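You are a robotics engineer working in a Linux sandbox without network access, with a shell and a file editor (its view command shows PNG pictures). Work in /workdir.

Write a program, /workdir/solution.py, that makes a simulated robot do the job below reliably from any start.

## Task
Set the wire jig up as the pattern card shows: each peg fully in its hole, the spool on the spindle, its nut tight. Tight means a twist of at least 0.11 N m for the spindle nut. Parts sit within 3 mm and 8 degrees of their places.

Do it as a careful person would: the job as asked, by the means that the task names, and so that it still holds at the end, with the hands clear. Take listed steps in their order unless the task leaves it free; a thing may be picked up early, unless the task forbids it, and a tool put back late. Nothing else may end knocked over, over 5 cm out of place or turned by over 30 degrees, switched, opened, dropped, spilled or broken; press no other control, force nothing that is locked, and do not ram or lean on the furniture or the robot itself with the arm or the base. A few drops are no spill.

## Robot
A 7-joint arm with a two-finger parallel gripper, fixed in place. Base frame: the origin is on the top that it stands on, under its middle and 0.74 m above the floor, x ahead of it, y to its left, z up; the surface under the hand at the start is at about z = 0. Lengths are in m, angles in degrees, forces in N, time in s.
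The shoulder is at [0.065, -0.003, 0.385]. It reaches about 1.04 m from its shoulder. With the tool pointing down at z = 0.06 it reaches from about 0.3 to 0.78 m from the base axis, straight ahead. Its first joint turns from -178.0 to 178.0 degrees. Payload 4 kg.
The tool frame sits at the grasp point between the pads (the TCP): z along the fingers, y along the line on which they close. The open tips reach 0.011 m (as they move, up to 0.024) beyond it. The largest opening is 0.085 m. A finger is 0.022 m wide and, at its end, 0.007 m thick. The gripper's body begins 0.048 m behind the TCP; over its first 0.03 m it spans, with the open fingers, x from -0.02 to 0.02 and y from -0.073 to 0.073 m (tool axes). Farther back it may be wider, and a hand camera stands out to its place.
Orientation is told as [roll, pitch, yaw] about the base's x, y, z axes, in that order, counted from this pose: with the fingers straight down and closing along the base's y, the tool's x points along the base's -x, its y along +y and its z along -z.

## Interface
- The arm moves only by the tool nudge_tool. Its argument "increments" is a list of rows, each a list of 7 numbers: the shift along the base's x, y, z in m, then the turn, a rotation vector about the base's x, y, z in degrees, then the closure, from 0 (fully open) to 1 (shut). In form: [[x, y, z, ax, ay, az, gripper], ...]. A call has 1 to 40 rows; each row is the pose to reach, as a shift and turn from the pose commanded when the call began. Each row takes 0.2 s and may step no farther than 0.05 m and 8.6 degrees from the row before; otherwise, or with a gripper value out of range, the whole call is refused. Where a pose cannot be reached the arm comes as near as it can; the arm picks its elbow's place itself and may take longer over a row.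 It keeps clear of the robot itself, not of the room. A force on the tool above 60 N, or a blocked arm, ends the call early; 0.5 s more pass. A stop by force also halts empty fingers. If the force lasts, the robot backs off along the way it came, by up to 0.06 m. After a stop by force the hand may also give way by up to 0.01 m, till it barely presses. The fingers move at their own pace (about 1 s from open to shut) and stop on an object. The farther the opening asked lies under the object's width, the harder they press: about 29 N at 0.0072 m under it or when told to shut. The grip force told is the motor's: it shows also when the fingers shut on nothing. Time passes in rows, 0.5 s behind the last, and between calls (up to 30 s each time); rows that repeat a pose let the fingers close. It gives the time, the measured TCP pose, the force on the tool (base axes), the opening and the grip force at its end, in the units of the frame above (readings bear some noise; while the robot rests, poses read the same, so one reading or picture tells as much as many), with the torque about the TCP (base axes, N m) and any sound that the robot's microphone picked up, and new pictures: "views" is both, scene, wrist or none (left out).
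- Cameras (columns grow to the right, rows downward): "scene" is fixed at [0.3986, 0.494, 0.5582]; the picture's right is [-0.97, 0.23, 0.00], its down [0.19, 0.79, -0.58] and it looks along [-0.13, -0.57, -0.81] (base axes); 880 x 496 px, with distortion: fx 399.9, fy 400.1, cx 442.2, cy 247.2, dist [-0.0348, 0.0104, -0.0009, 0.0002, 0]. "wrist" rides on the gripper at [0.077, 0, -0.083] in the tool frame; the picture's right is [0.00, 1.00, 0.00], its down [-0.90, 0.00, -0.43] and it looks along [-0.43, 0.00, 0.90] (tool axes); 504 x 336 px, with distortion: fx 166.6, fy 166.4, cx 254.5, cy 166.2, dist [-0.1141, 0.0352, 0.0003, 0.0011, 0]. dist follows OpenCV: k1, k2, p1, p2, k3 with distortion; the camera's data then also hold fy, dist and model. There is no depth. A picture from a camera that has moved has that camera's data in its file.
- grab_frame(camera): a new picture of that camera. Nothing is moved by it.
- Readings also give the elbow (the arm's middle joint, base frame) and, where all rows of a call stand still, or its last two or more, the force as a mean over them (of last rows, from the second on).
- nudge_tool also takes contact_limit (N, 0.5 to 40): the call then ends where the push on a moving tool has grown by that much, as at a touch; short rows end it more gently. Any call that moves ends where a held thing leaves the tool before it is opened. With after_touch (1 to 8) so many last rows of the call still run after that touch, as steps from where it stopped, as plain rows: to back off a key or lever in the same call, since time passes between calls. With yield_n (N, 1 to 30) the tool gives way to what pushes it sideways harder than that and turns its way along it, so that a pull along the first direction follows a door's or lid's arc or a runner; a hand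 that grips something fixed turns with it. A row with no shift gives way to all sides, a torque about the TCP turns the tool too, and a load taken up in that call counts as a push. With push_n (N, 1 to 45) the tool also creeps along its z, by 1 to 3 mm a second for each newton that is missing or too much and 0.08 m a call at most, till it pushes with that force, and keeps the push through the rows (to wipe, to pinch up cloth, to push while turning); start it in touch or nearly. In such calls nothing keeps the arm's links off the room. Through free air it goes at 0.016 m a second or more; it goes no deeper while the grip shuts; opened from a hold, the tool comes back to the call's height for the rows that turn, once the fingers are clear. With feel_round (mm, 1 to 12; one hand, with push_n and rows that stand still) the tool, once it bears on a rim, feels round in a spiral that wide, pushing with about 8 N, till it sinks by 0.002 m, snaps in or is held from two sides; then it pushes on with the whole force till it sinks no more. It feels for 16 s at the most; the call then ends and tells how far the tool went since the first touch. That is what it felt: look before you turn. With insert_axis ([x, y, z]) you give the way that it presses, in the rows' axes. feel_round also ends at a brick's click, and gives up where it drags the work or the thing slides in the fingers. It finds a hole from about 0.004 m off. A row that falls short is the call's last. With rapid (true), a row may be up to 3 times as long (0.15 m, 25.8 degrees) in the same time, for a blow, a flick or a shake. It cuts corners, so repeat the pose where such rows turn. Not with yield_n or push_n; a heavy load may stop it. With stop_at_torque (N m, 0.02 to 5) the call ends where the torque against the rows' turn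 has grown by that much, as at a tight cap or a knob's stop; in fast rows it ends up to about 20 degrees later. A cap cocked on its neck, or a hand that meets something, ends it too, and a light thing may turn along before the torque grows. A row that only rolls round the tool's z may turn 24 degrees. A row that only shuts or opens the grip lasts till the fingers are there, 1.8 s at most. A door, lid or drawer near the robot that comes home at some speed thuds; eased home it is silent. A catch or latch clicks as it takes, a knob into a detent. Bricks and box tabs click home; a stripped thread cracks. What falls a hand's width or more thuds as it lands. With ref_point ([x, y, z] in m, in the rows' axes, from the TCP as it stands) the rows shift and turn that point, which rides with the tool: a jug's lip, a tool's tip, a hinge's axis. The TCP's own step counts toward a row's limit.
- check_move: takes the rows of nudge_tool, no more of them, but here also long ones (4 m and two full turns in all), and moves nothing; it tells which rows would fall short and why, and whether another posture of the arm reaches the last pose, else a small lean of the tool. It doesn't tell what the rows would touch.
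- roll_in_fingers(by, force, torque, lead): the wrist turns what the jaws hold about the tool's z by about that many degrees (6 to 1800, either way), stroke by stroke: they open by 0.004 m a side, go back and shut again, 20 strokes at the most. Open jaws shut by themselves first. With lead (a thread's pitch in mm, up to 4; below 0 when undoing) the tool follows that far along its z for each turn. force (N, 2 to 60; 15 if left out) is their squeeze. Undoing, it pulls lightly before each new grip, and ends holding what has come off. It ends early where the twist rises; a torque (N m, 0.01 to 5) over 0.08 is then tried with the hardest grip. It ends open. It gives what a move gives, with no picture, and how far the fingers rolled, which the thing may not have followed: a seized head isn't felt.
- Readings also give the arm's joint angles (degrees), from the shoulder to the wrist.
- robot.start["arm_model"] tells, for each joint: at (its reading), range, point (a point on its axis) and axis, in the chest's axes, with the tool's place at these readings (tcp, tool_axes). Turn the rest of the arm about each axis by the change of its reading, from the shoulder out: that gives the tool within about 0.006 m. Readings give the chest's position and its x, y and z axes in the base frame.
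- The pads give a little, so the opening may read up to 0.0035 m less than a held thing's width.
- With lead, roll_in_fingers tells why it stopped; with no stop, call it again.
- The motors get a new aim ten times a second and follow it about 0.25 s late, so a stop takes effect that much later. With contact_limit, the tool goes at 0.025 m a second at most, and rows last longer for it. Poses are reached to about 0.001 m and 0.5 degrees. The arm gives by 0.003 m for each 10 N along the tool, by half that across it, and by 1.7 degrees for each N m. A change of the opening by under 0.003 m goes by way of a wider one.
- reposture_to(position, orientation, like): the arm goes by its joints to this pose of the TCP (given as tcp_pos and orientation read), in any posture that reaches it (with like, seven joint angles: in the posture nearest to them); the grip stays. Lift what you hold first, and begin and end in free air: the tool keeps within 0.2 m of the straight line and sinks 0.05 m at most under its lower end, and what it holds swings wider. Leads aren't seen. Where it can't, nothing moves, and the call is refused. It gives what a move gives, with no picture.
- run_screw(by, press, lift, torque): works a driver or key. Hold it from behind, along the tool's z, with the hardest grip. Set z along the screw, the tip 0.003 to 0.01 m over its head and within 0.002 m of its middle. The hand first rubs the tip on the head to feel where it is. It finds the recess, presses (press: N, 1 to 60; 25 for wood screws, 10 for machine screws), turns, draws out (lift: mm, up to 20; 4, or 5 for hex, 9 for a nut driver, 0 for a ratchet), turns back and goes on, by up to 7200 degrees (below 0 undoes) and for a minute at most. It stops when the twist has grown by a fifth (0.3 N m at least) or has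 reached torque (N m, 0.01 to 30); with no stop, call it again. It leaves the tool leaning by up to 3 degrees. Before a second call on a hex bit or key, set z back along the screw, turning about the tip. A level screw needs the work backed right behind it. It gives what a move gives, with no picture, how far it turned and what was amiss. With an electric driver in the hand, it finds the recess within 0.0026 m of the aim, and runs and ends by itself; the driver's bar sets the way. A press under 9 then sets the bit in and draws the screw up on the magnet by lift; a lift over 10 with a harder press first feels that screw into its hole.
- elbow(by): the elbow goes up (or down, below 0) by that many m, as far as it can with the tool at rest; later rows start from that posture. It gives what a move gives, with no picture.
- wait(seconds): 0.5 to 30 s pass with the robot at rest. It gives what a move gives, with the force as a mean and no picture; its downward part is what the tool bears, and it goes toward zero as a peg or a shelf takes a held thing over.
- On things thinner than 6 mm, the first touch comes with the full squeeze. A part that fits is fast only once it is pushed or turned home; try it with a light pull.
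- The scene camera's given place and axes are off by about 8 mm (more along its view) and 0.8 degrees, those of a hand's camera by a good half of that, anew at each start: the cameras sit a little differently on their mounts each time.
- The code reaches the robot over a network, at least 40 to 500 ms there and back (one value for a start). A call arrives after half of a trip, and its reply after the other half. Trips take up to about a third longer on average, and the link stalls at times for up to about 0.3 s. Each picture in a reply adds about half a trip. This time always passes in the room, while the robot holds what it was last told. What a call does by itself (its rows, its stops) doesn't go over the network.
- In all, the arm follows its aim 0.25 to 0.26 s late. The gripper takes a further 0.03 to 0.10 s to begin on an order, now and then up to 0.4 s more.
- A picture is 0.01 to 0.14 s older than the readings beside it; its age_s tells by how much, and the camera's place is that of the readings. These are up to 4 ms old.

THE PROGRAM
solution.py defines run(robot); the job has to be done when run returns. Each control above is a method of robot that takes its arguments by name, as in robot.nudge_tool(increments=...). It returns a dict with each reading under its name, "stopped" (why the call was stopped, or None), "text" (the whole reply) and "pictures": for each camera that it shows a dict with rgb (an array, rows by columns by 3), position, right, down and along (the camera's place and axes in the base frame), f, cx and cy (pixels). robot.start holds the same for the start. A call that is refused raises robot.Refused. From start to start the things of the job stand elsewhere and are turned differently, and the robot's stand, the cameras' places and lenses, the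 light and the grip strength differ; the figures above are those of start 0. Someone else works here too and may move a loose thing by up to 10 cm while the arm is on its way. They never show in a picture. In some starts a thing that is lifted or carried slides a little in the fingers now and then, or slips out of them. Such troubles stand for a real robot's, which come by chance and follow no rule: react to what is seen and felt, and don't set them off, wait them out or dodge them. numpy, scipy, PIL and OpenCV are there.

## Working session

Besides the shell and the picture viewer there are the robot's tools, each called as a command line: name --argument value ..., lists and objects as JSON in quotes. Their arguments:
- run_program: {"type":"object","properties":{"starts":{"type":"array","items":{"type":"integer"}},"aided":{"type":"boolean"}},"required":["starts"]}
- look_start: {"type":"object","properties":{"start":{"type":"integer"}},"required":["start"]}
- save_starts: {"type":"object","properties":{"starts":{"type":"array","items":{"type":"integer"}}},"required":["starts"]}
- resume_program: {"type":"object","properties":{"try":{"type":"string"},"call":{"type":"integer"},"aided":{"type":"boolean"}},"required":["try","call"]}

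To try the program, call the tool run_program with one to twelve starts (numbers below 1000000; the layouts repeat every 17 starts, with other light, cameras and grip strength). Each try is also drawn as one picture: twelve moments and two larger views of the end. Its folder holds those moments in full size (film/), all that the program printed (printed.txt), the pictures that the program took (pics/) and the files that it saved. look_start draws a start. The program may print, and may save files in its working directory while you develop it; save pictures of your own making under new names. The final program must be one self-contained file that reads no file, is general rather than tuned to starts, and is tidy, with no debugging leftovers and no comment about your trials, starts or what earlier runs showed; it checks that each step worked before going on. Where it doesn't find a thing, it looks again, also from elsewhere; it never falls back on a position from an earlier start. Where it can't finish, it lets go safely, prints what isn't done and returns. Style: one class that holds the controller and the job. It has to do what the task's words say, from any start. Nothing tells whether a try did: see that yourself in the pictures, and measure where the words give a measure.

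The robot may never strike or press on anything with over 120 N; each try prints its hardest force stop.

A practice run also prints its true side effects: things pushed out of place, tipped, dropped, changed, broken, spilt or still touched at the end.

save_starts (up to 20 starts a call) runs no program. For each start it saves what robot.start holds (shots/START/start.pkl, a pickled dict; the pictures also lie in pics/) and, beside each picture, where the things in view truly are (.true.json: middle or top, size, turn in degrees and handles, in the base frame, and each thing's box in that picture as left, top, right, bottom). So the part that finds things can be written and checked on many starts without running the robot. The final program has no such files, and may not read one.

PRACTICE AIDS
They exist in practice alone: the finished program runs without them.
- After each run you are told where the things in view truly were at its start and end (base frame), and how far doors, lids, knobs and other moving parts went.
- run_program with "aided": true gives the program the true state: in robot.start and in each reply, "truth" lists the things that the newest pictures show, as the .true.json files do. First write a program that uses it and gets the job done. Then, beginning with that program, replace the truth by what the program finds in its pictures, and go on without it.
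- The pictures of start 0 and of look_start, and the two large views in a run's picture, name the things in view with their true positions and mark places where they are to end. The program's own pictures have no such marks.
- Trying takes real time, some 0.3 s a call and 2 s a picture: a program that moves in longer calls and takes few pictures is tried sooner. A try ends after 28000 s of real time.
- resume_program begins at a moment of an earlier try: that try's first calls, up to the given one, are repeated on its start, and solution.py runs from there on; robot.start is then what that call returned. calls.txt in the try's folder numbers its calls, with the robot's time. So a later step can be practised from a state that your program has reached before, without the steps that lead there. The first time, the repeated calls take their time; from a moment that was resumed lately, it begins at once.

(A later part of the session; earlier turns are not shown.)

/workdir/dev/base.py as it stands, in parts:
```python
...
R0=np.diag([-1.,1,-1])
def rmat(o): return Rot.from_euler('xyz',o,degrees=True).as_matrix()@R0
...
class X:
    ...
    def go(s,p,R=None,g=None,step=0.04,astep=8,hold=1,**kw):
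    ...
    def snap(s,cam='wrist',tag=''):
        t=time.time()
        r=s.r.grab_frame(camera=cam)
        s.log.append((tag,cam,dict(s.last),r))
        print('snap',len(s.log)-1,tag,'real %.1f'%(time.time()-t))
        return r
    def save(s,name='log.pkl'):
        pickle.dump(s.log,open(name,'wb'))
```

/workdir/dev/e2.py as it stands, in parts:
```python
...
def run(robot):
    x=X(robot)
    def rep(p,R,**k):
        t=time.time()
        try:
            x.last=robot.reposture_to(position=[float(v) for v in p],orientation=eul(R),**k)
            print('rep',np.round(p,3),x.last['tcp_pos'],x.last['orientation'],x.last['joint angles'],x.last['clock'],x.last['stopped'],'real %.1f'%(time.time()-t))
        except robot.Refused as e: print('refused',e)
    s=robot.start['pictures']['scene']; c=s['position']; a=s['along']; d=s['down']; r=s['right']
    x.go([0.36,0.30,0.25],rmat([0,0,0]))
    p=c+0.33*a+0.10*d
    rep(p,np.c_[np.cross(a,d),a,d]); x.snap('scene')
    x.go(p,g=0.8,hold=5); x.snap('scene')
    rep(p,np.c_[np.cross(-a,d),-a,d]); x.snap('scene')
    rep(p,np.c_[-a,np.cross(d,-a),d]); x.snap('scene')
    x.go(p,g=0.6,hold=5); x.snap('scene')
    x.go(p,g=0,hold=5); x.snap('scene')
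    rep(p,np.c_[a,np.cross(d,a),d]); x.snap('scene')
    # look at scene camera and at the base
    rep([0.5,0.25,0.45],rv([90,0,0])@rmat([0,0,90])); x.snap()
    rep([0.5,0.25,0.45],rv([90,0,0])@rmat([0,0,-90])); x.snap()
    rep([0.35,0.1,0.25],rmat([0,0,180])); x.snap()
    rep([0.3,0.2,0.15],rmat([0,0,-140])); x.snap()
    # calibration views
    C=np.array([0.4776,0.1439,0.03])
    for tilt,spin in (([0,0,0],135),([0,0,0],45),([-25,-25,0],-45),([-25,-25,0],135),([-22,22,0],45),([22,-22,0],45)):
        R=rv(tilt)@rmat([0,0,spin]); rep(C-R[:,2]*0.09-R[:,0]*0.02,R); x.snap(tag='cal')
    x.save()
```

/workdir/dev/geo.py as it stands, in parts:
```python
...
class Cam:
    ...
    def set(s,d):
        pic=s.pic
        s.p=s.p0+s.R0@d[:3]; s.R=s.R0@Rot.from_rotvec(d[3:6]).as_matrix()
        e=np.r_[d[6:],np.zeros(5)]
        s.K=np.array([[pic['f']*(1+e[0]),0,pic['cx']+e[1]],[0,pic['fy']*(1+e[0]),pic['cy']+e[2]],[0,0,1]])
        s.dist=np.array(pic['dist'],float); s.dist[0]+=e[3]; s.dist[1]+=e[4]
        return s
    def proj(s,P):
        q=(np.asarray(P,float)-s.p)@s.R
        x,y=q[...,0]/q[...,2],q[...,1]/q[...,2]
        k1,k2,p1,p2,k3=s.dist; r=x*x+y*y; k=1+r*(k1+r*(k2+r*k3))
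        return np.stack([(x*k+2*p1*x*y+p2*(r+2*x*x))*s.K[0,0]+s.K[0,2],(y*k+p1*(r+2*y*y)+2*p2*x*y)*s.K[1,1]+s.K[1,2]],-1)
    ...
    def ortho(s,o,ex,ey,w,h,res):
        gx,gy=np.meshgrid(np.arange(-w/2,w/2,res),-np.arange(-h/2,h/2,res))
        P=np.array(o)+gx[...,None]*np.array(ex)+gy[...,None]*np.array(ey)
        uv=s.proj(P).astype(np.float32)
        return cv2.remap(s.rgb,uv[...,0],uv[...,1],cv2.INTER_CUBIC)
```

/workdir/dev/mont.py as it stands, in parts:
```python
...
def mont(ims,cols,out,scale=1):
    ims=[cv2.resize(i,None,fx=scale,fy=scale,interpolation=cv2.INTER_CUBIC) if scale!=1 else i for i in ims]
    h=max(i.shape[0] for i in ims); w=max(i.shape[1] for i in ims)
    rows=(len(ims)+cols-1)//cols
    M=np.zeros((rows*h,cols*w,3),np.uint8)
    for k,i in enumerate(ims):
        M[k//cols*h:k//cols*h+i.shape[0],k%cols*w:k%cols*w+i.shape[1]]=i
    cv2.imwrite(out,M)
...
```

View /tmp/a.png

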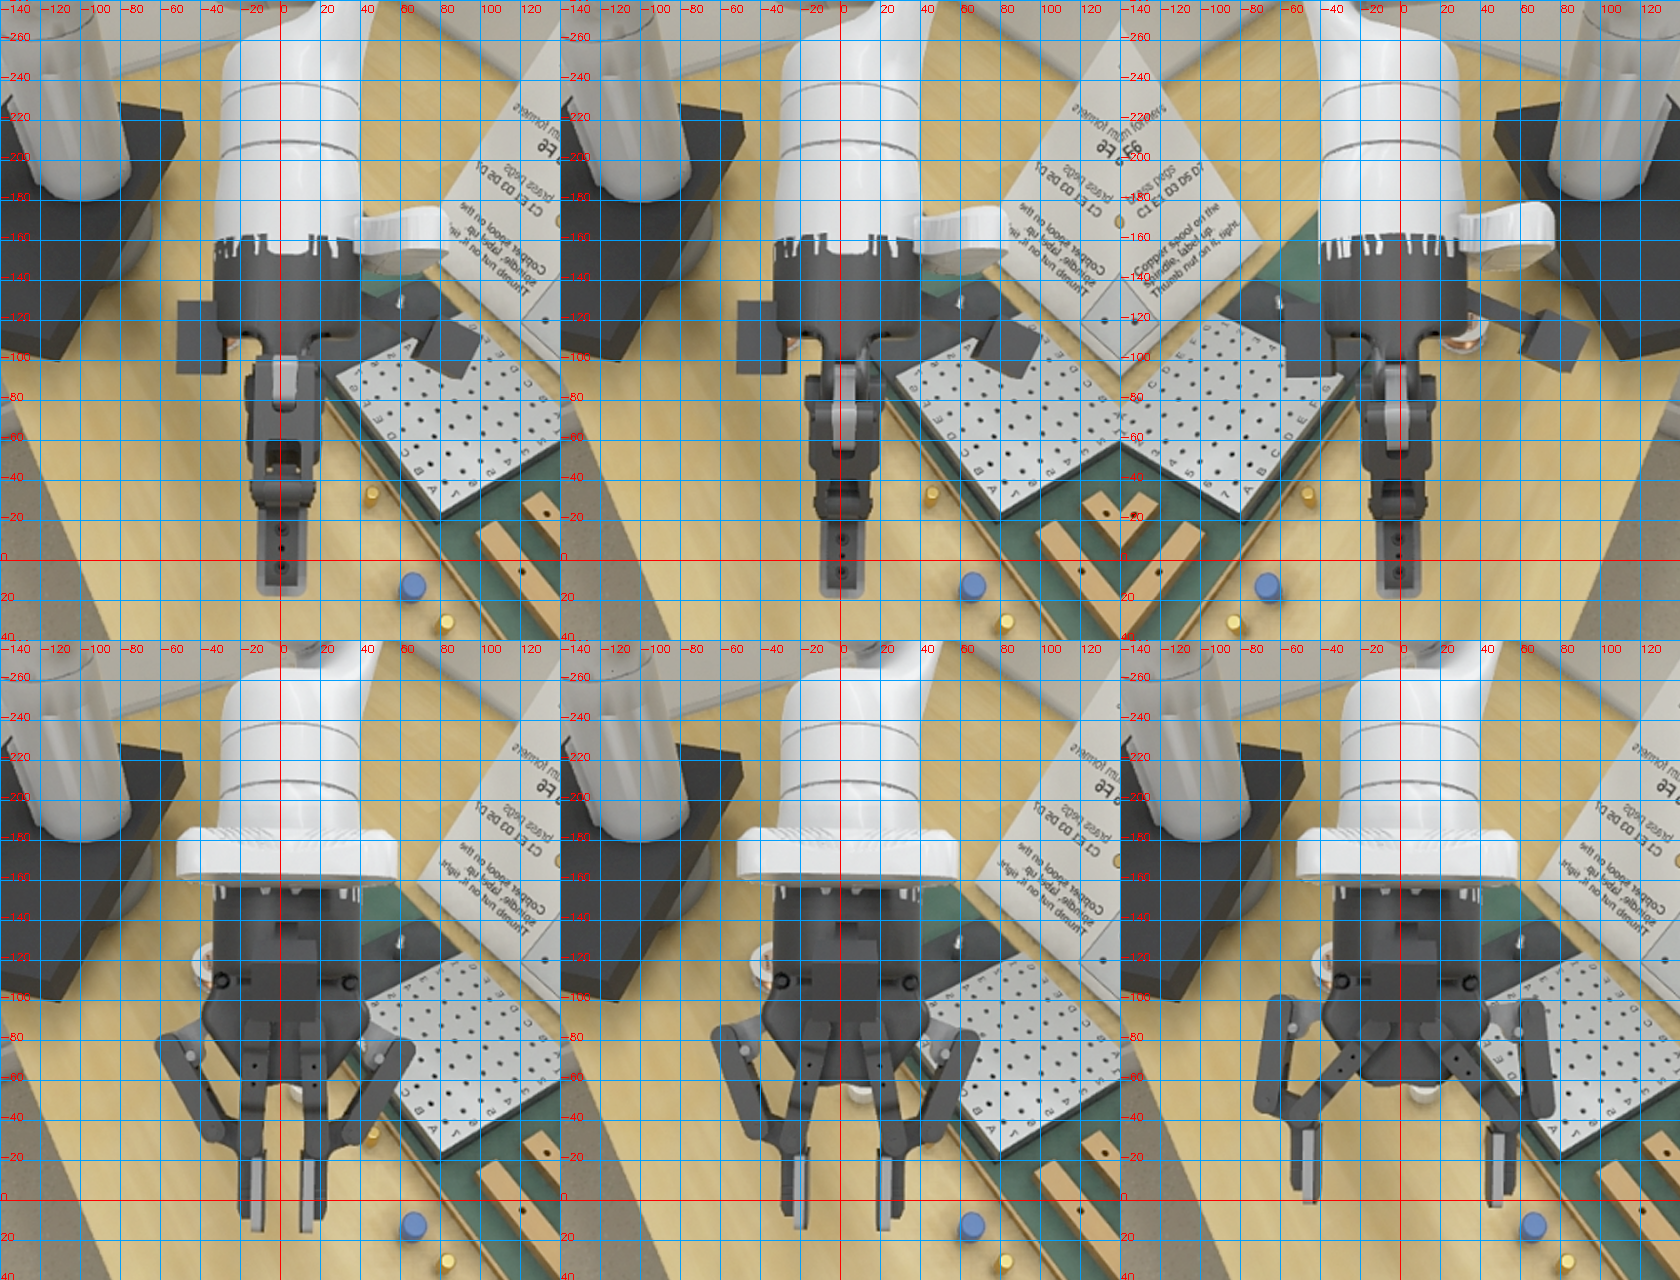

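View /tmp/b.png

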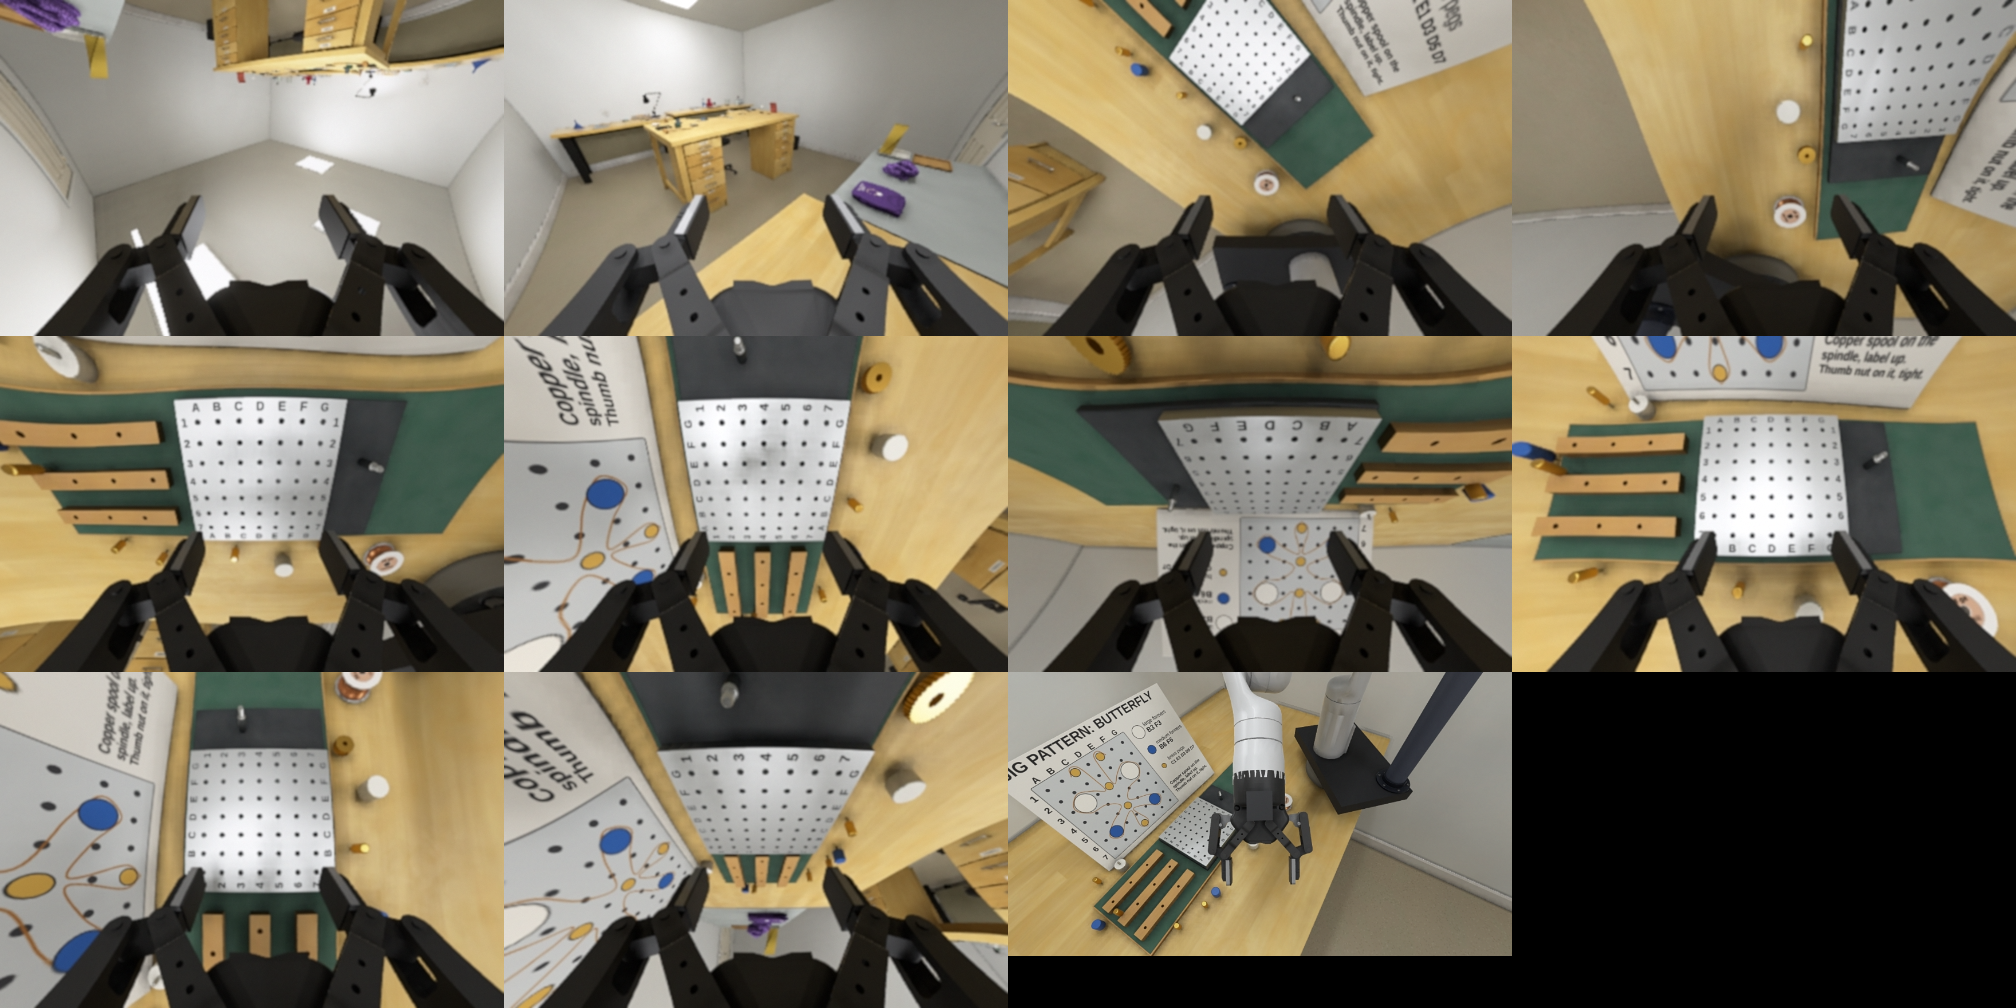

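```bash
cd /workdir; cat > /tmp/t.py <<'EOF'
import sys; sys.path.insert(0,'dev')
from geo import *; from mont import mont
np.set_printoptions(precision=4,suppress=True,linewidth=150)
L=pickle.load(open('runs/002_start0/log.pkl','rb')); L2=pickle.load(open('runs/004_start0/log.pkl','rb'))
a=np.radians(-135); ex=np.array([np.cos(a),np.sin(a),0]); ey=np.array([-np.sin(a),np.cos(a),0])
c=np.array([0.4776,0.1439,0.032])
G=np.array([[i*.02,j*.02,0] for i in range(-3,4) for j in range(-3,4)])
obs=[]
for e in [L[k] for k in (2,3,4,5,7)]+L2[11:17]:
    tag,cam,rd,r=e; C=Cam(r['pictures'][cam],np.array([-.0045,-.002,0,-.005,-.005,.004]))
    res=.0005
    im=C.ortho(c,ex,ey,0.2,0.2,res).astype(np.float32).mean(2)
    bg=cv2.morphologyEx(im,cv2.MORPH_CLOSE,cv2.getStructuringElement(2,(21,21)))
    dark=(bg-im)/(bg+10)
    s=cv2.GaussianBlur(dark,(0,0),2)
    pts=np.c_[(G[:,0]+.1)/res,(.1-G[:,1])/res]
    best=max(((np.minimum(s[(pts[:,1]+dy).astype(int),(pts[:,0]+dx).astype(int)],.3).sum(),dx,dy) for dx in range(-18,19) for dy in range(-18,19)))
    U=[];P=[]
    for g,p in zip(G,pts+best[1:]):
        x,y=p.round().astype(int); w=s[y-6:y+7,x-6:x+7]; j,i=np.unravel_index(w.argmax(),w.shape); x+=i-6;y+=j-6
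        w=dark[y-8:y+9,x-8:x+9]
        if w.max()<.15 or bg[y-10:y+11,x-10:x+11].min()<90: continue
        w=np.clip(w-.3*w.max(),0,None); yy,xx=np.mgrid[-8:9,-8:9]
        x=x+(w*xx).sum()/w.sum(); y=y+(w*yy).sum()/w.sum()
        U.append(C.proj(c+(x*res-.1)*ex+(.1-y*res)*ey)); P.append(g)
    obs.append((C,np.array(P),np.array(U))); print(len(P),best)
def f(x,n,obs):
    R=Rot.from_rotvec(x[3:6]).as_matrix()@np.c_[ex,ey,[0,0,1]]
    return np.concatenate([(C.set(x[6:6+n]).proj(P@R.T+c+x[:3])-U).ravel() for C,P,U in obs])
for n in (6,11,9):
    r=least_squares(f,np.zeros(6+n),args=(n,obs),loss='soft_l1',f_scale=.3,x_scale='jac')
    J=r.jac; sd=np.sqrt(np.diag(np.linalg.inv(J.T@J)))*.15
    print(n,'med',np.median(abs(r.fun)),'rms',r.fun.std()); print(c+r.x[:3],np.degrees(r.x[3:6]),r.x[6:9]*1e3,np.degrees(r.x[9:12]),r.x[12:]); print(sd*1e3)
print([np.round(f(r.x,9,[o]).reshape(-1,2).mean(0),2) for o in obs])
d=r.x[6:]; np.save('dev/d0.npy',d); c=c+r.x[:3]
def grid(im,w,h,res,st=.02):
    im=im[...,::-1].copy()
    for g in np.arange(-w/2,w/2,st):
        u=int(round((g+w/2)/res)); cv2.line(im,(u,0),(u,im.shape[0]),(0,0,255),1); cv2.putText(im,'%d'%round(g*1000),(u,12),0,.35,(255,0,255))
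    for g in np.arange(-h/2,h/2,st):
        v=int(round((g+h/2)/res)); cv2.line(im,(0,v),(im.shape[1],v),(0,0,255),1); cv2.putText(im,'%d'%round(-g*1000),(0,v),0,.35,(255,0,255))
    return im
ims=[]
for e,z in ((L2[14],.012),(L[12],.026),(L2[11],.02)):
    C=Cam(e[3]['pictures']['wrist'],d); ims.append(grid(C.ortho([c[0],c[1],z],ex,ey,.64,.24,.0004),.64,.24,.0004))
mont(ims,1,'/tmp/a.png')
EOF
python3 /tmp/t.py
```

```text
49 (np.float32(14.593069), 4, 3)
47 (np.float32(14.564774), 5, 3)
46 (np.float32(13.860462), 1, 3)
48 (np.float32(14.665865), -2, 2)
49 (np.float32(14.690532), 3, 6)
49 (np.float32(14.7), 1, -3)
49 (np.float32(14.7), 6, 1)
49 (np.float32(13.937101), 1, 4)
47 (np.float32(14.7), 2, -4)
47 (np.float32(14.7), 8, -2)
49 (np.float32(14.310098), 4, -1)
6 med 0.07463138296920135 rms 0.11329189309078291
[0.4776 0.1437 0.0339] [ 0.0575 -0.0566 -0.0704] [-4.3768 -0.1021 -2.4495] [-0.5    -0.2682  0.2213] []
[0.01   0.0102 0.025  0.3394 0.3993 0.217  0.0375 0.0651 0.0306 0.3357 0.1847 0.1429]
11 med 0.06767165592131619 rms 0.10294625104645064
[0.4776 0.1437 0.0339] [ 0.053  -0.0182 -0.0627] [-4.6433 -0.3031 -2.5746] [-0.3082 -0.3068  0.234 ] [ 0.0015 -0.3669 -0.7418 -0.0009  0.0004]
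[  0.0101   0.0102   0.0272   0.3548   0.3987   0.2363   0.069    0.072    0.2457   0.9045   0.6386   0.1547   1.3716 124.9882 171.8383   0.678
   0.3547]
9 med 0.06697730932685886 rms 0.10316732012432535
[0.4776 0.1437 0.0339] [ 0.0468 -0.018  -0.0664] [-4.6227 -0.3018 -2.5051] [-0.3002 -0.3194  0.2347] [ 0.0009 -0.3846 -0.7648]
[  0.0101   0.0102   0.0266   0.3346   0.3991   0.2309   0.067    0.0714   0.2063   0.867    0.2325   0.1542   1.14    70.6678 163.4132]
[array([-0.06,  0.03]), array([-0.04, -0.06]), array([0.09, 0.08]), array([0.05, 0.03]), array([-0.  ,  0.02]), array([-0.  ,  0.08]), array([-0.06, -0.07]), array([ 0.02, -0.01]), array([-0.13,  0.02]), array([ 0.02, -0.06]), array([ 0.13, -0.04])]
```

View /tmp/a.png

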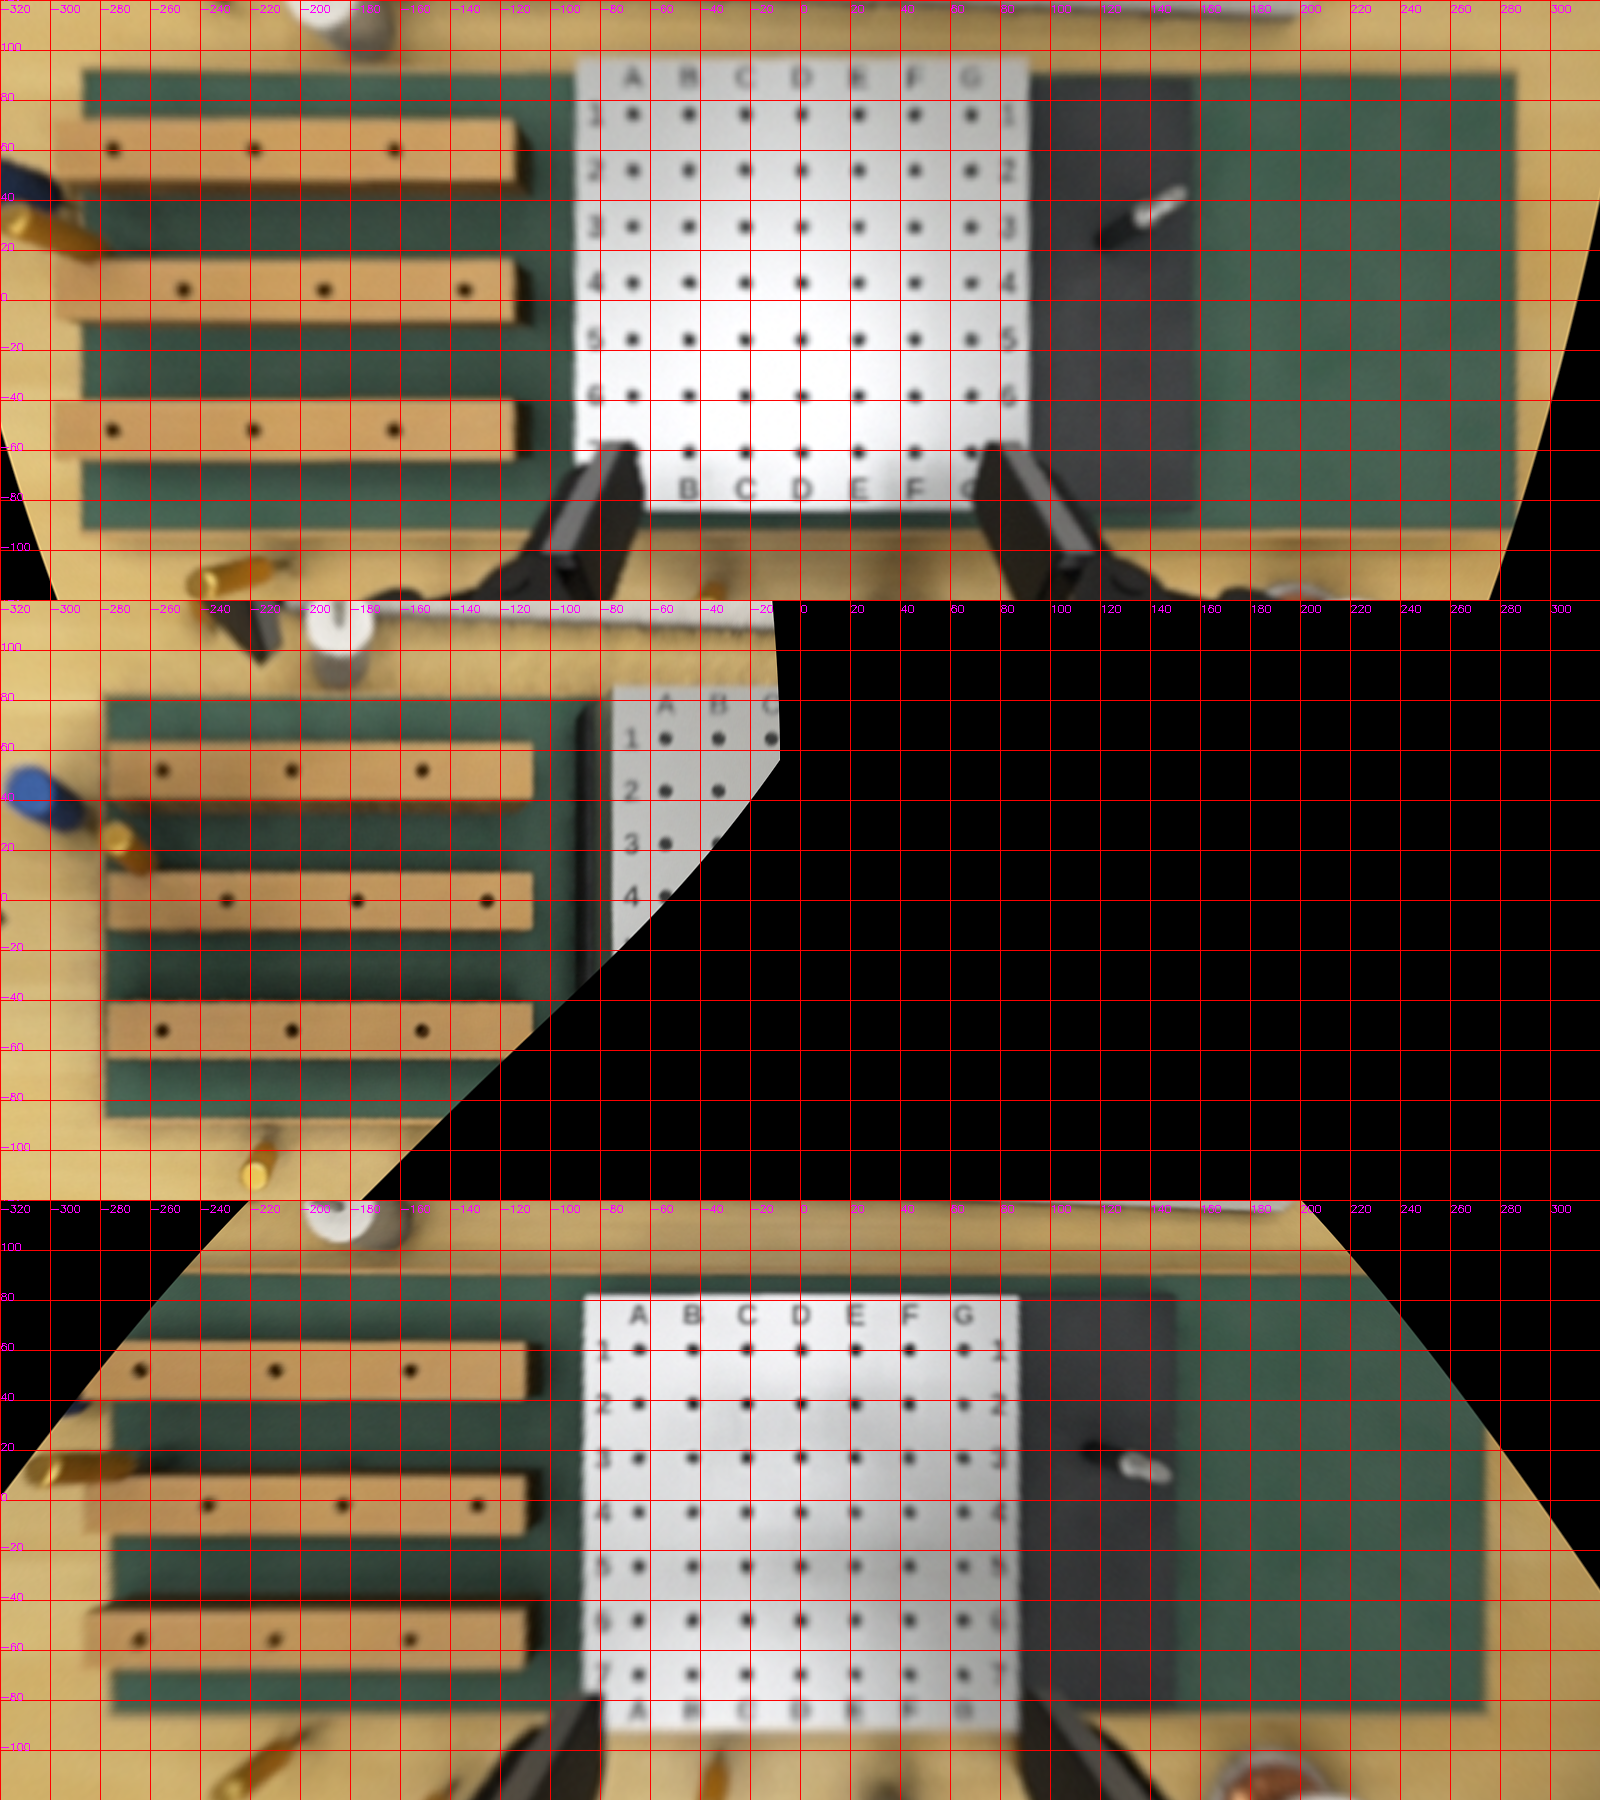

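```bash
cd /workdir; cat > /tmp/t.py <<'EOF'
import sys; sys.path.insert(0,'dev')
from geo import *; from mont import mont
np.set_printoptions(precision=4,suppress=True,linewidth=150)
L=pickle.load(open('runs/002_start0/log.pkl','rb')); L2=pickle.load(open('runs/004_start0/log.pkl','rb'))
d=np.load('dev/d0.npy')
def grid(im,w,h,res,st=.02):
    im=im[...,::-1].copy()
    for g in np.arange(-w/2,w/2,st):
        u=int(round((g+w/2)/res)); cv2.line(im,(u,0),(u,im.shape[0]),(0,0,255),1); cv2.putText(im,'%d'%round(g*1000),(u,12),0,.35,(255,0,255))
    for g in np.arange(-h/2,h/2,st):
        v=int(round((g+h/2)/res)); cv2.line(im,(0,v),(im.shape[1],v),(0,0,255),1); cv2.putText(im,'%d'%round(-g*1000),(0,v),0,.35,(255,0,255))
    return im
a=np.radians(-137); ex=np.array([np.cos(a),np.sin(a),0]); ey=np.array([-np.sin(a),np.cos(a),0]); ez=np.array([0,0,1.])
cc=np.array([0.635,-0.016,0])
# photo-consistency fit of card plane
Cs=[Cam(e[3]['pictures']['wrist'],d) for e in (L2[13],L2[12],L2[15],L[7],L[8],L[12])]
def views(x,res=.001,w=.16,h=.12,o=(-.07,.08)):
    a=np.radians(-137+x[2]); ex=np.array([np.cos(a),np.sin(a),0]); ey=np.array([-np.sin(a),np.cos(a),0])
    up=ey*np.sin(np.radians(x[1]))+ez*np.cos(np.radians(x[1]))
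    return [C.ortho(cc+ey*x[0]+ex*o[0]+up*o[1],ex,up,w,h,res) for C in Cs]
def cost(x):
    V=[v.astype(np.float32).mean(2) for v in views(x)]
    V=[np.clip(cv2.GaussianBlur(v,(0,0),2)-cv2.GaussianBlur(v,(0,0),6),-25,25) for v in V]
    return -(sum(V)**2).mean()
best=min((cost([y,t,0]),y,t) for y in np.arange(-.11,-.07,.003) for t in range(15,45,2)); print(best)
from scipy.optimize import minimize
r=minimize(lambda v:cost([v[0]/1e3,v[1],v[2]]),[best[1]*1e3,best[2],0],method='Nelder-Mead',options=dict(initial_simplex=np.array([best[1]*1e3,best[2],0])+np.vstack([np.zeros(3),np.eye(3)]))); print(r.x)
x=[r.x[0]/1e3,r.x[1],r.x[2]]
Cs=[Cs[0],Cam(L[1][3]['pictures']['scene']),Cam(L[0][3]['pictures']['wrist'],d),Cs[2]]
mont([grid(v,.48,.36,.0006) for v in views(x,.0006,.48,.36,(0,.16))],2,'/tmp/a.png')
# spindle
a=np.radians(-135.06); ex=np.array([np.cos(a),np.sin(a),0]); ey=np.array([-np.sin(a),np.cos(a),0]); c=np.array([0.4776,0.1437,0])
ims=[]
for e in (L[3],L2[11],L2[12],L2[14],L2[15],L2[16],L[5],L[15]):
    C=Cam(e[3]['pictures']['wrist'],d); s=c+ex*.116+ey*.02+ez*.04
    v=C.p-s; v[2]=0; v/=np.linalg.norm(v); r_=np.cross(ez,v); print(r_@ex,r_@ey,np.linalg.norm((C.p-s)[:2]),C.p[2])
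    im=C.ortho(s,r_,ez,.03,.07,.0001); im=(255*(im/255.)**.6).astype(np.uint8)
    ims.append(grid(im,.03,.07,.0001,.005))
mont(ims,8,'/tmp/b.png',.8)
EOF
python3 /tmp/t.py
```

```text
(np.float32(-1653.4884), np.float64(-0.104), 35)
[-103.1104   33.4193   -0.5267]
0.9251075269975367 -0.37970523237440634 0.09584881997739497 0.18522871846833808
-0.30513115425900783 -0.9523103373903729 0.12635198338658754 0.20483852075455167
0.25908725915039327 -0.9658539186367351 0.05992919238805691 0.2049336652423463
0.5224542164383474 -0.8526673394271603 0.14098658451727372 0.20641693365424166
0.1009490282212257 -0.9948915989700536 0.15626524647364803 0.21022723943280072
0.5169799433333405 0.8559975106219971 0.028769298731348997 0.1493265669383711
0.5500267547522452 -0.8351470343937728 0.17352429143220183 0.18474930623853902
0.9807981316660539 0.19502570323005625 0.19203334516098025 0.14422658264272678
```

View /tmp/a.png

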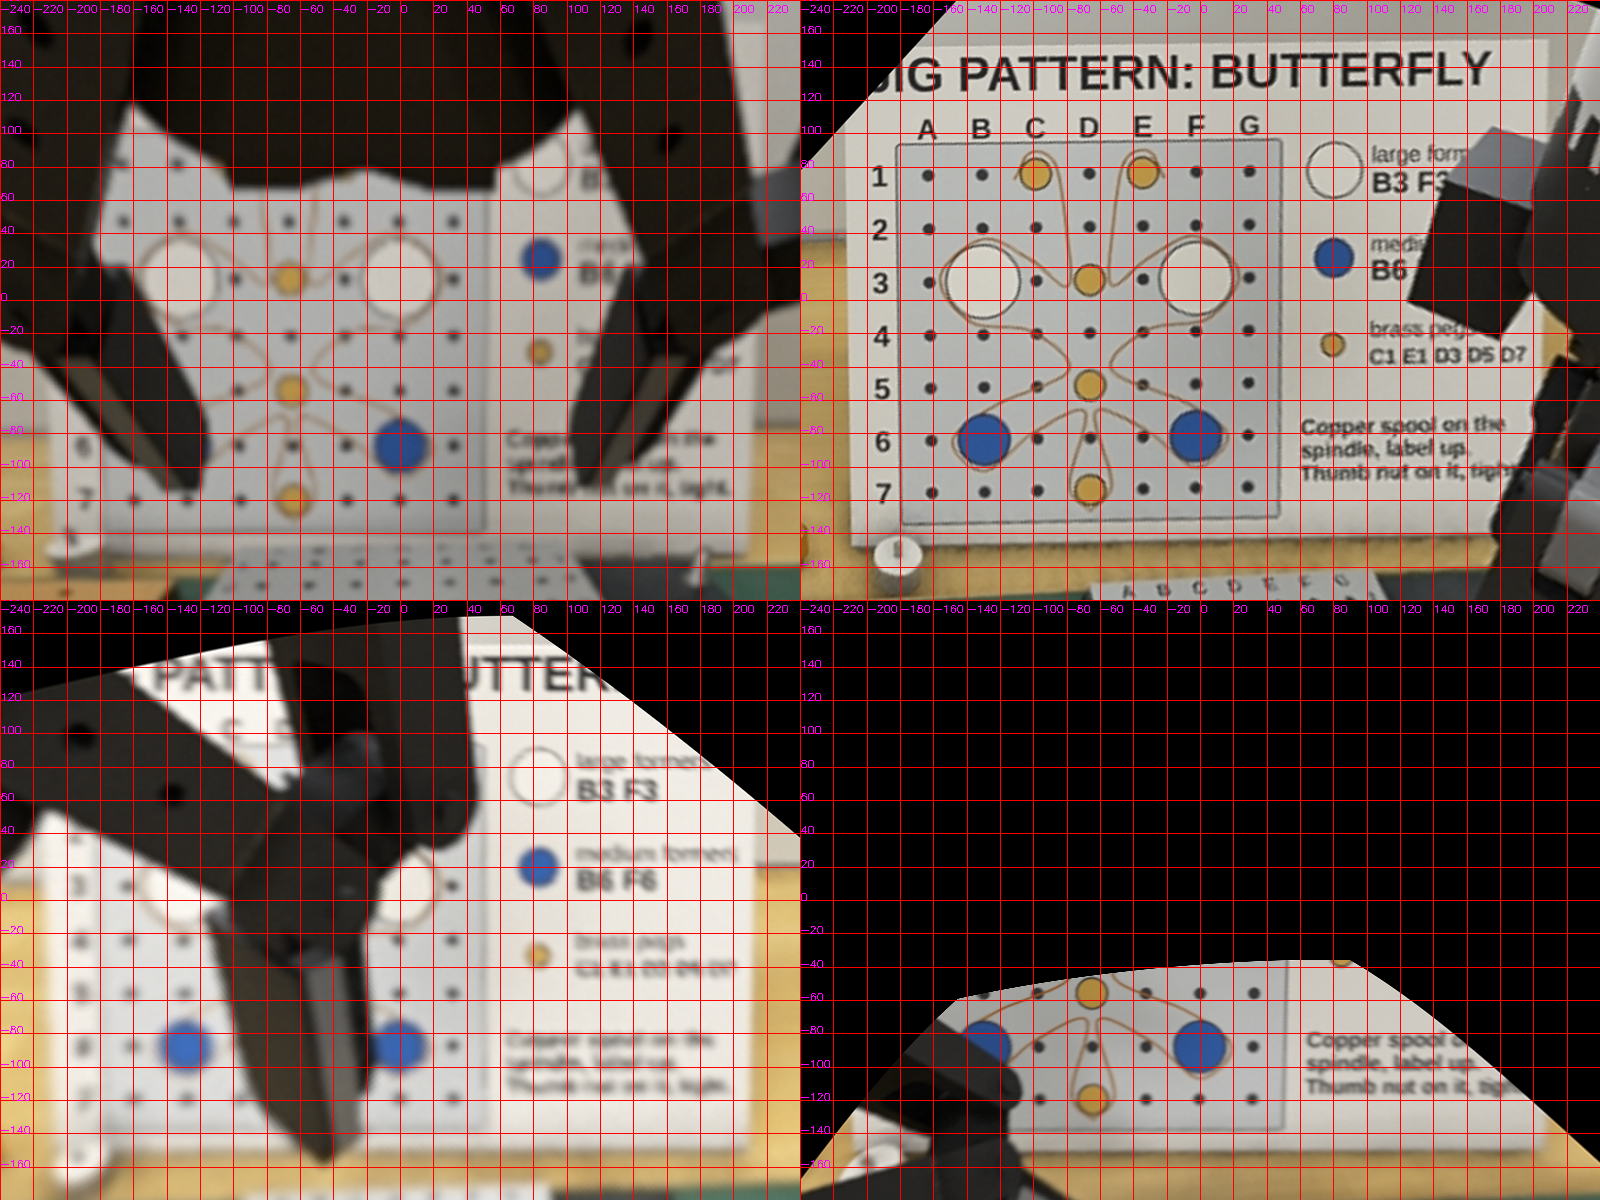

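View /tmp/b.png

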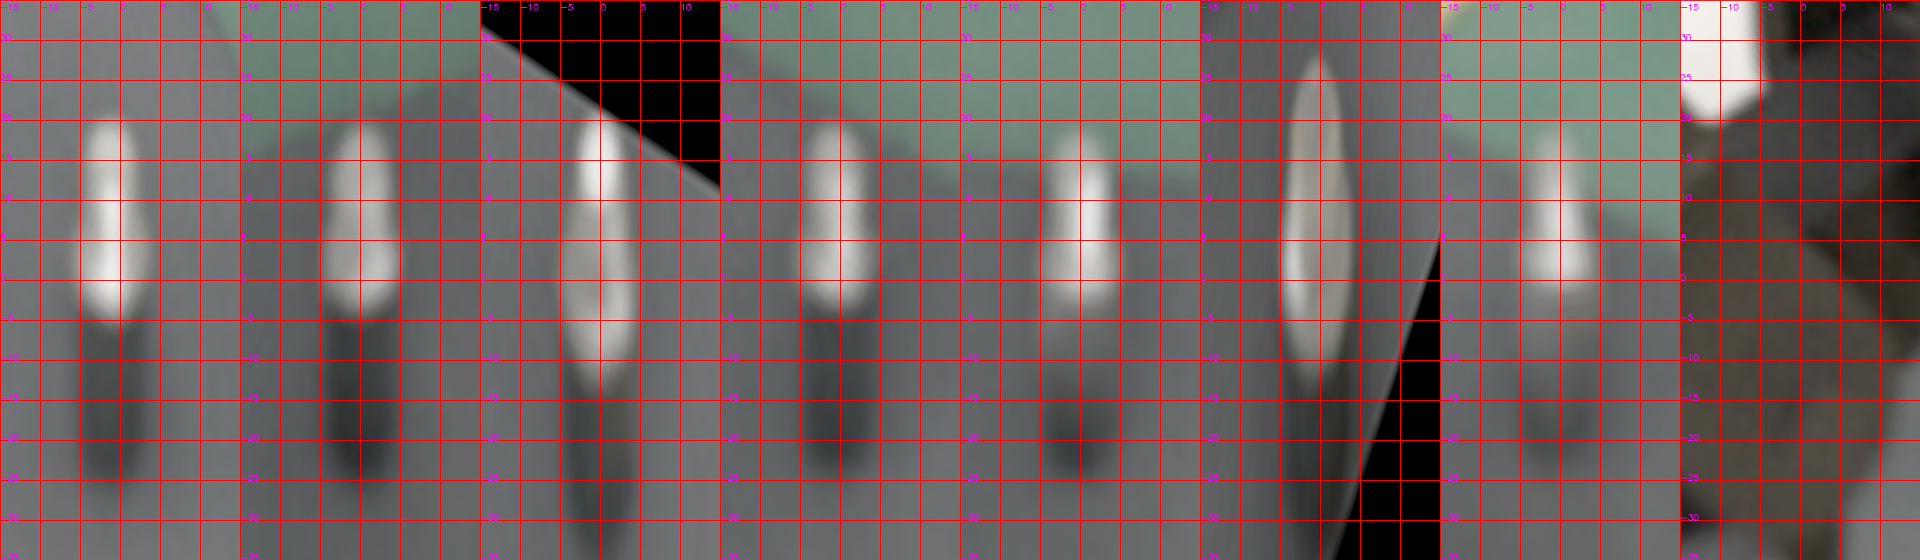

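```bash
cd /workdir; cat >> dev/base.py <<'EOF'
    def raw(s,rows,tag='',**kw):
        t=time.time()
        s.last=r=s.r.nudge_tool(increments=[[float(v) for v in w] for w in rows],**kw)
        extra={k:v for k,v in r.items() if k not in ('stopped','text','clock','tcp_pos','orientation','ft_force','moment','gripper_width','gripper_force','joint angles','elbow','chest position','chest axes','truth','pictures',"joints allow a turn about the tool's z of")}
        print(tag,r['tcp_pos'],r['orientation'],r['stopped'],'F',r['ft_force'],'M',r['moment'],'w',r['gripper_width'],r['gripper_force'],'clk',r['clock'],'real %.1f'%(time.time()-t),extra or '')
        return r
    def rep(s,p,R,**k):
        s.last=s.r.reposture_to(position=[float(v) for v in p],orientation=eul(R),**k)
        print('rep',np.round(p,4),s.last['tcp_pos'],s.last['orientation'],s.last['joint angles'],s.last['clock'],s.last['stopped'])
def eul(R): return [float(v) for v in Rot.from_matrix(R@R0.T).as_euler('xyz',degrees=True)]
def gw(w): return float(np.clip(1-w/0.0853,0,1))
EOF
cat > dev/e3.py <<'EOF'
def run(robot):
    x=X(robot)
    R=rmat([0,0,135])
    x.go([0.4,0.35,0.25]); x.rep([0.42,0.36,0.1],R)
    for d in (0,0,.0003,.0003,.0003,-.0003,-.0003,-.0003,.001,-.001,.03,-.03,.03,-.03):
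        x.raw([[d,0,0,0,0,0,0]],'dx %g'%d)
    x.raw([[0,0,0,0,0,0,0]]*5,'still')
    for g in (.2,.4,.6,.7,.8,.9,1): x.raw([[0,0,0,0,0,0,g]],'g %g'%g)
    x.g=1; x.go([0.42,0.36,0.035],R)
    x.raw([[0,0,-.001*k,0,0,0,1] for k in range(1,25)],'touch',contact_limit=3)
    x.raw([[0,0,0,0,0,0,1]]*3,'still')
    x.raw([[0,0,0.01,0,0,0,1]],'up')
    x.raw([[0,0,0,0,0,0,.6]],'open')
    x.raw([[0,0,-.001*k,0,0,0,.6] for k in range(1,25)],'touch',contact_limit=3)
    x.raw([[0,0,0.02,0,0,0,.6]],'up')
    x.raw([[0,0,0,0,0,0,.2]],'open')
    x.raw([[0,0,-.004*k,0,0,0,.2] for k in range(1,10)],'touch',contact_limit=3)
    x.raw([[0,0,0.02,0,0,0,.2]],'up')
    x.go([0.42,0.36,0.09],R,g=.7)
    a=np.radians(-135.06); ex=np.array([np.cos(a),np.sin(a),0]); ey=np.array([-np.sin(a),np.cos(a),0]); c=np.array([0.4776,0.1437,0.034])
    up=np.array([0,0,1.])
    for P,D,(i,j) in (([.493,.343,0],.012,(0,-1)),([.465,.322,0],.02,(-2,-2)),([.351,.217,0],.028,(2,1))):
        P=np.array(P)
        x.go(P+up*.08,R,g=gw(D+.012),hold=2); x.snap()
        x.go(P+up*.04,R,hold=2); x.go(P+up*.04,R); x.snap()
        x.raw([[0,0,0,0,0,0,gw(D-.005)]],'close'); x.g=gw(D-.005); x.snap()
        x.go(P+up*.12,R); x.snap()
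        H=c+ex*i*.02+ey*j*.02
        x.go(H+up*.08,R); x.go(H+up*.046,R);x.go(H+up*.046,R); x.snap()
        x.raw([[0,0,-.001*k,0,0,0,x.g] for k in range(1,25)],'touch',contact_limit=4); x.snap()
        r=x.raw([[0,0,0,0,0,0,x.g]]*3,'feel',push_n=10,feel_round=3); print(r['text']); x.snap()
        x.g=gw(D+.008); x.raw([[0,0,0,0,0,0,x.g]],'open')
        x.go(H+up*.08,R); r=x.snap()
        print([t for t in r['truth'] if np.hypot(t['centre'][0]-H[0],t['centre'][1]-H[1])<.02],H)
    x.save()
EOF
cat dev/base.py dev/e3.py > solution.py
```

```text
(no output)
```

run_program --starts '[0]' --aided true

```text
start 0: the program ran to its end; ended at 140 s after 95 calls; force stops 0; side effects: none; picture: runs/005_start0/film.png
truly, at the start (base frame, m): wire jig middle [0.454, 0.12, 0.035], turned -135.0 degrees; large former middle [0.351, 0.217, 0.016], turned -10.0 degrees; large former middle [0.691, 0.192, 0.016], turned -115.0 degrees; medium former middle [0.465, 0.322, 0.016], turned 102.0 degrees; medium former middle [0.723, 0.33, 0.016], turned -92.0 degrees; brass peg middle [0.493, 0.343, 0.016], turned 151.0 degrees; brass peg middle [0.675, 0.319, 0.03], turned -6.0 degrees; brass peg middle [0.419, 0.252, 0.016], turned -59.0 degrees; brass peg middle [0.742, 0.224, 0.016], turned 157.0 degrees; brass peg middle [0.555, 0.374, 0.016], turned 168.0 degrees; copper spool middle [0.23, 0.098, 0.011], turned -115.0 degrees; spindle nut middle [0.323, 0.152, 0.007], turned -47.0 degrees
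truly, at the end (base frame, m): wire jig middle [0.454, 0.12, 0.035], turned -135.0 degrees; large former middle [0.464, 0.102, 0.039], turned -10.0 degrees; large former middle [0.691, 0.192, 0.016], turned -115.0 degrees; medium former middle [0.46, 0.392, 0.016], turned -27.0 degrees; medium former middle [0.723, 0.33, 0.016], turned -92.0 degrees; brass peg middle [0.464, 0.158, 0.039], turned 151.0 degrees; brass peg middle [0.681, 0.312, 0.021], turned 12.0 degrees; brass peg middle [0.419, 0.252, 0.016], turned -59.0 degrees; brass peg middle [0.742, 0.224, 0.016], turned 157.0 degrees; brass peg middle [0.555, 0.374, 0.016], turned 168.0 degrees; copper spool middle [0.23, 0.098, 0.011], turned -115.0 degrees; spindle nut middle [0.323, 0.152, 0.007], turned -47.0 degrees; jig parts board middle [0.478, 0.144, 0.013], turned -135.0 degrees; jig pattern card middle [0.635, -0.016, 0.133], turned -137.0 degrees
F [-0.6, -0.1, -0.3] w 0.0277 clk 126.0 real 1.6
snap 19  real 1.1
go [0.4634 0.1013 0.114 ] -> [0.4639, 0.1013, 0.1145] [0.0, 0.2, 134.9] None F [0.8, 0.8, -0.5] w 0.0277 clk 127.9 real 2.1
go [0.4634 0.1013 0.08  ] -> [0.4625, 0.1014, 0.0795] [0.3, -0.3, 135.4] None F [-0.9, -0.5, 0.4] w 0.0277 clk 128.9 real 1.2
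go [0.4634 0.1013 0.08  ] -> [0.4644, 0.1015, 0.0799] [0.0, 0.2, 134.9] None F [-0.4, -0.9, 0.6] w 0.0277 clk 129.9 real 1.7
snap 20  real 1.0
touch [0.4643, 0.1014, 0.0746] [0.0, 0.2, 134.9] stopped in row 9: the force on the tool changed by as much as was asked; the commanded pose now lies on the row's line, as far along as the tool got F [0.6, 0.2, 0.8] M [-0.01, -0.01, 0.02] w 0.0277 13.6 clk 132.3 real 2.7 {'stopped in row 9': "the force on the tool changed by as much as was asked; the commanded pose now lies on the row's line, as far along as the tool got"}
snap 21  real 1.1
feel [0.4632, 0.103, 0.0633] [0.3, 0.5, 135.0] stopped in row 3: it sank and bears again, or is held from two sides; the commanded pose is now the measured one F [-0.6, -1.0, 0.7] M [0.01, -0.01, 0.0] w 0.0277 14.0 clk 137.7 real 8.3 {'mean force': [-0.76, -0.71, 6.8], 'the tool went since the first touch': [-0.0013, 0.0018, -0.0112], 'stopped in row 3': 'it sank and bears again, or is held from two sides; the commanded pose is now the measured one'}
clock: 137.7
tcp_pos: [0.4632, 0.103, 0.0633]
orientation: [0.3, 0.5, 135.0]
ft_force: [-0.6, -1.0, 0.7]
mean force: [-0.76, -0.71, 6.8]
moment: [0.01, -0.01, 0.0]
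gripper_width: 0.0277
gripper_force: 14.0
joint angles: [36.5, 51.4, 32.2, 113.8, -53.1, 30.6, -11.2]
elbow: [0.333, 0.1933, 0.6455]
joints allow a turn about the tool's z of: [180.0, -300.0]
the tool went since the first touch: [-0.0013, 0.0018, -0.0112]
chest position: [0.0, -0.0001, 0.385]
chest axes: [[1.0, 0.0, 0.0], [0.0, 1.0, 0.0], [0.0, 0.0, 1.0]]
stopped in row 3: it sank and bears again, or is held from two sides; the commanded pose is now the measured one
snap 22  real 1.7
open [0.4632, 0.103, 0.0632] [0.3, 0.5, 135.0] None F [-0.5, 0.1, -0.3] M [0.01, -0.03, -0.03] w 0.0357 0.0 clk 138.8 real 1.1 {'mean force': [0.15, 0.13, -0.1]}
go [0.4634 0.1013 0.114 ] -> [0.4625, 0.1012, 0.1144] [-0.1, 0.2, 135.0] None F [-0.9, 0.0, -0.3] w 0.0357 clk 140.0 real 1.0
snap 23  real 1.2
[{'name': 'large former', 'centre': [0.464, 0.102, 0.039], 'size': [0.028, 0.028, 0.031], 'yaw': -10.0, 'tilt': 0, 'foot_top_z': [0.023, 0.054]}] [0.46341344 0.10128843 0.034     ]
```

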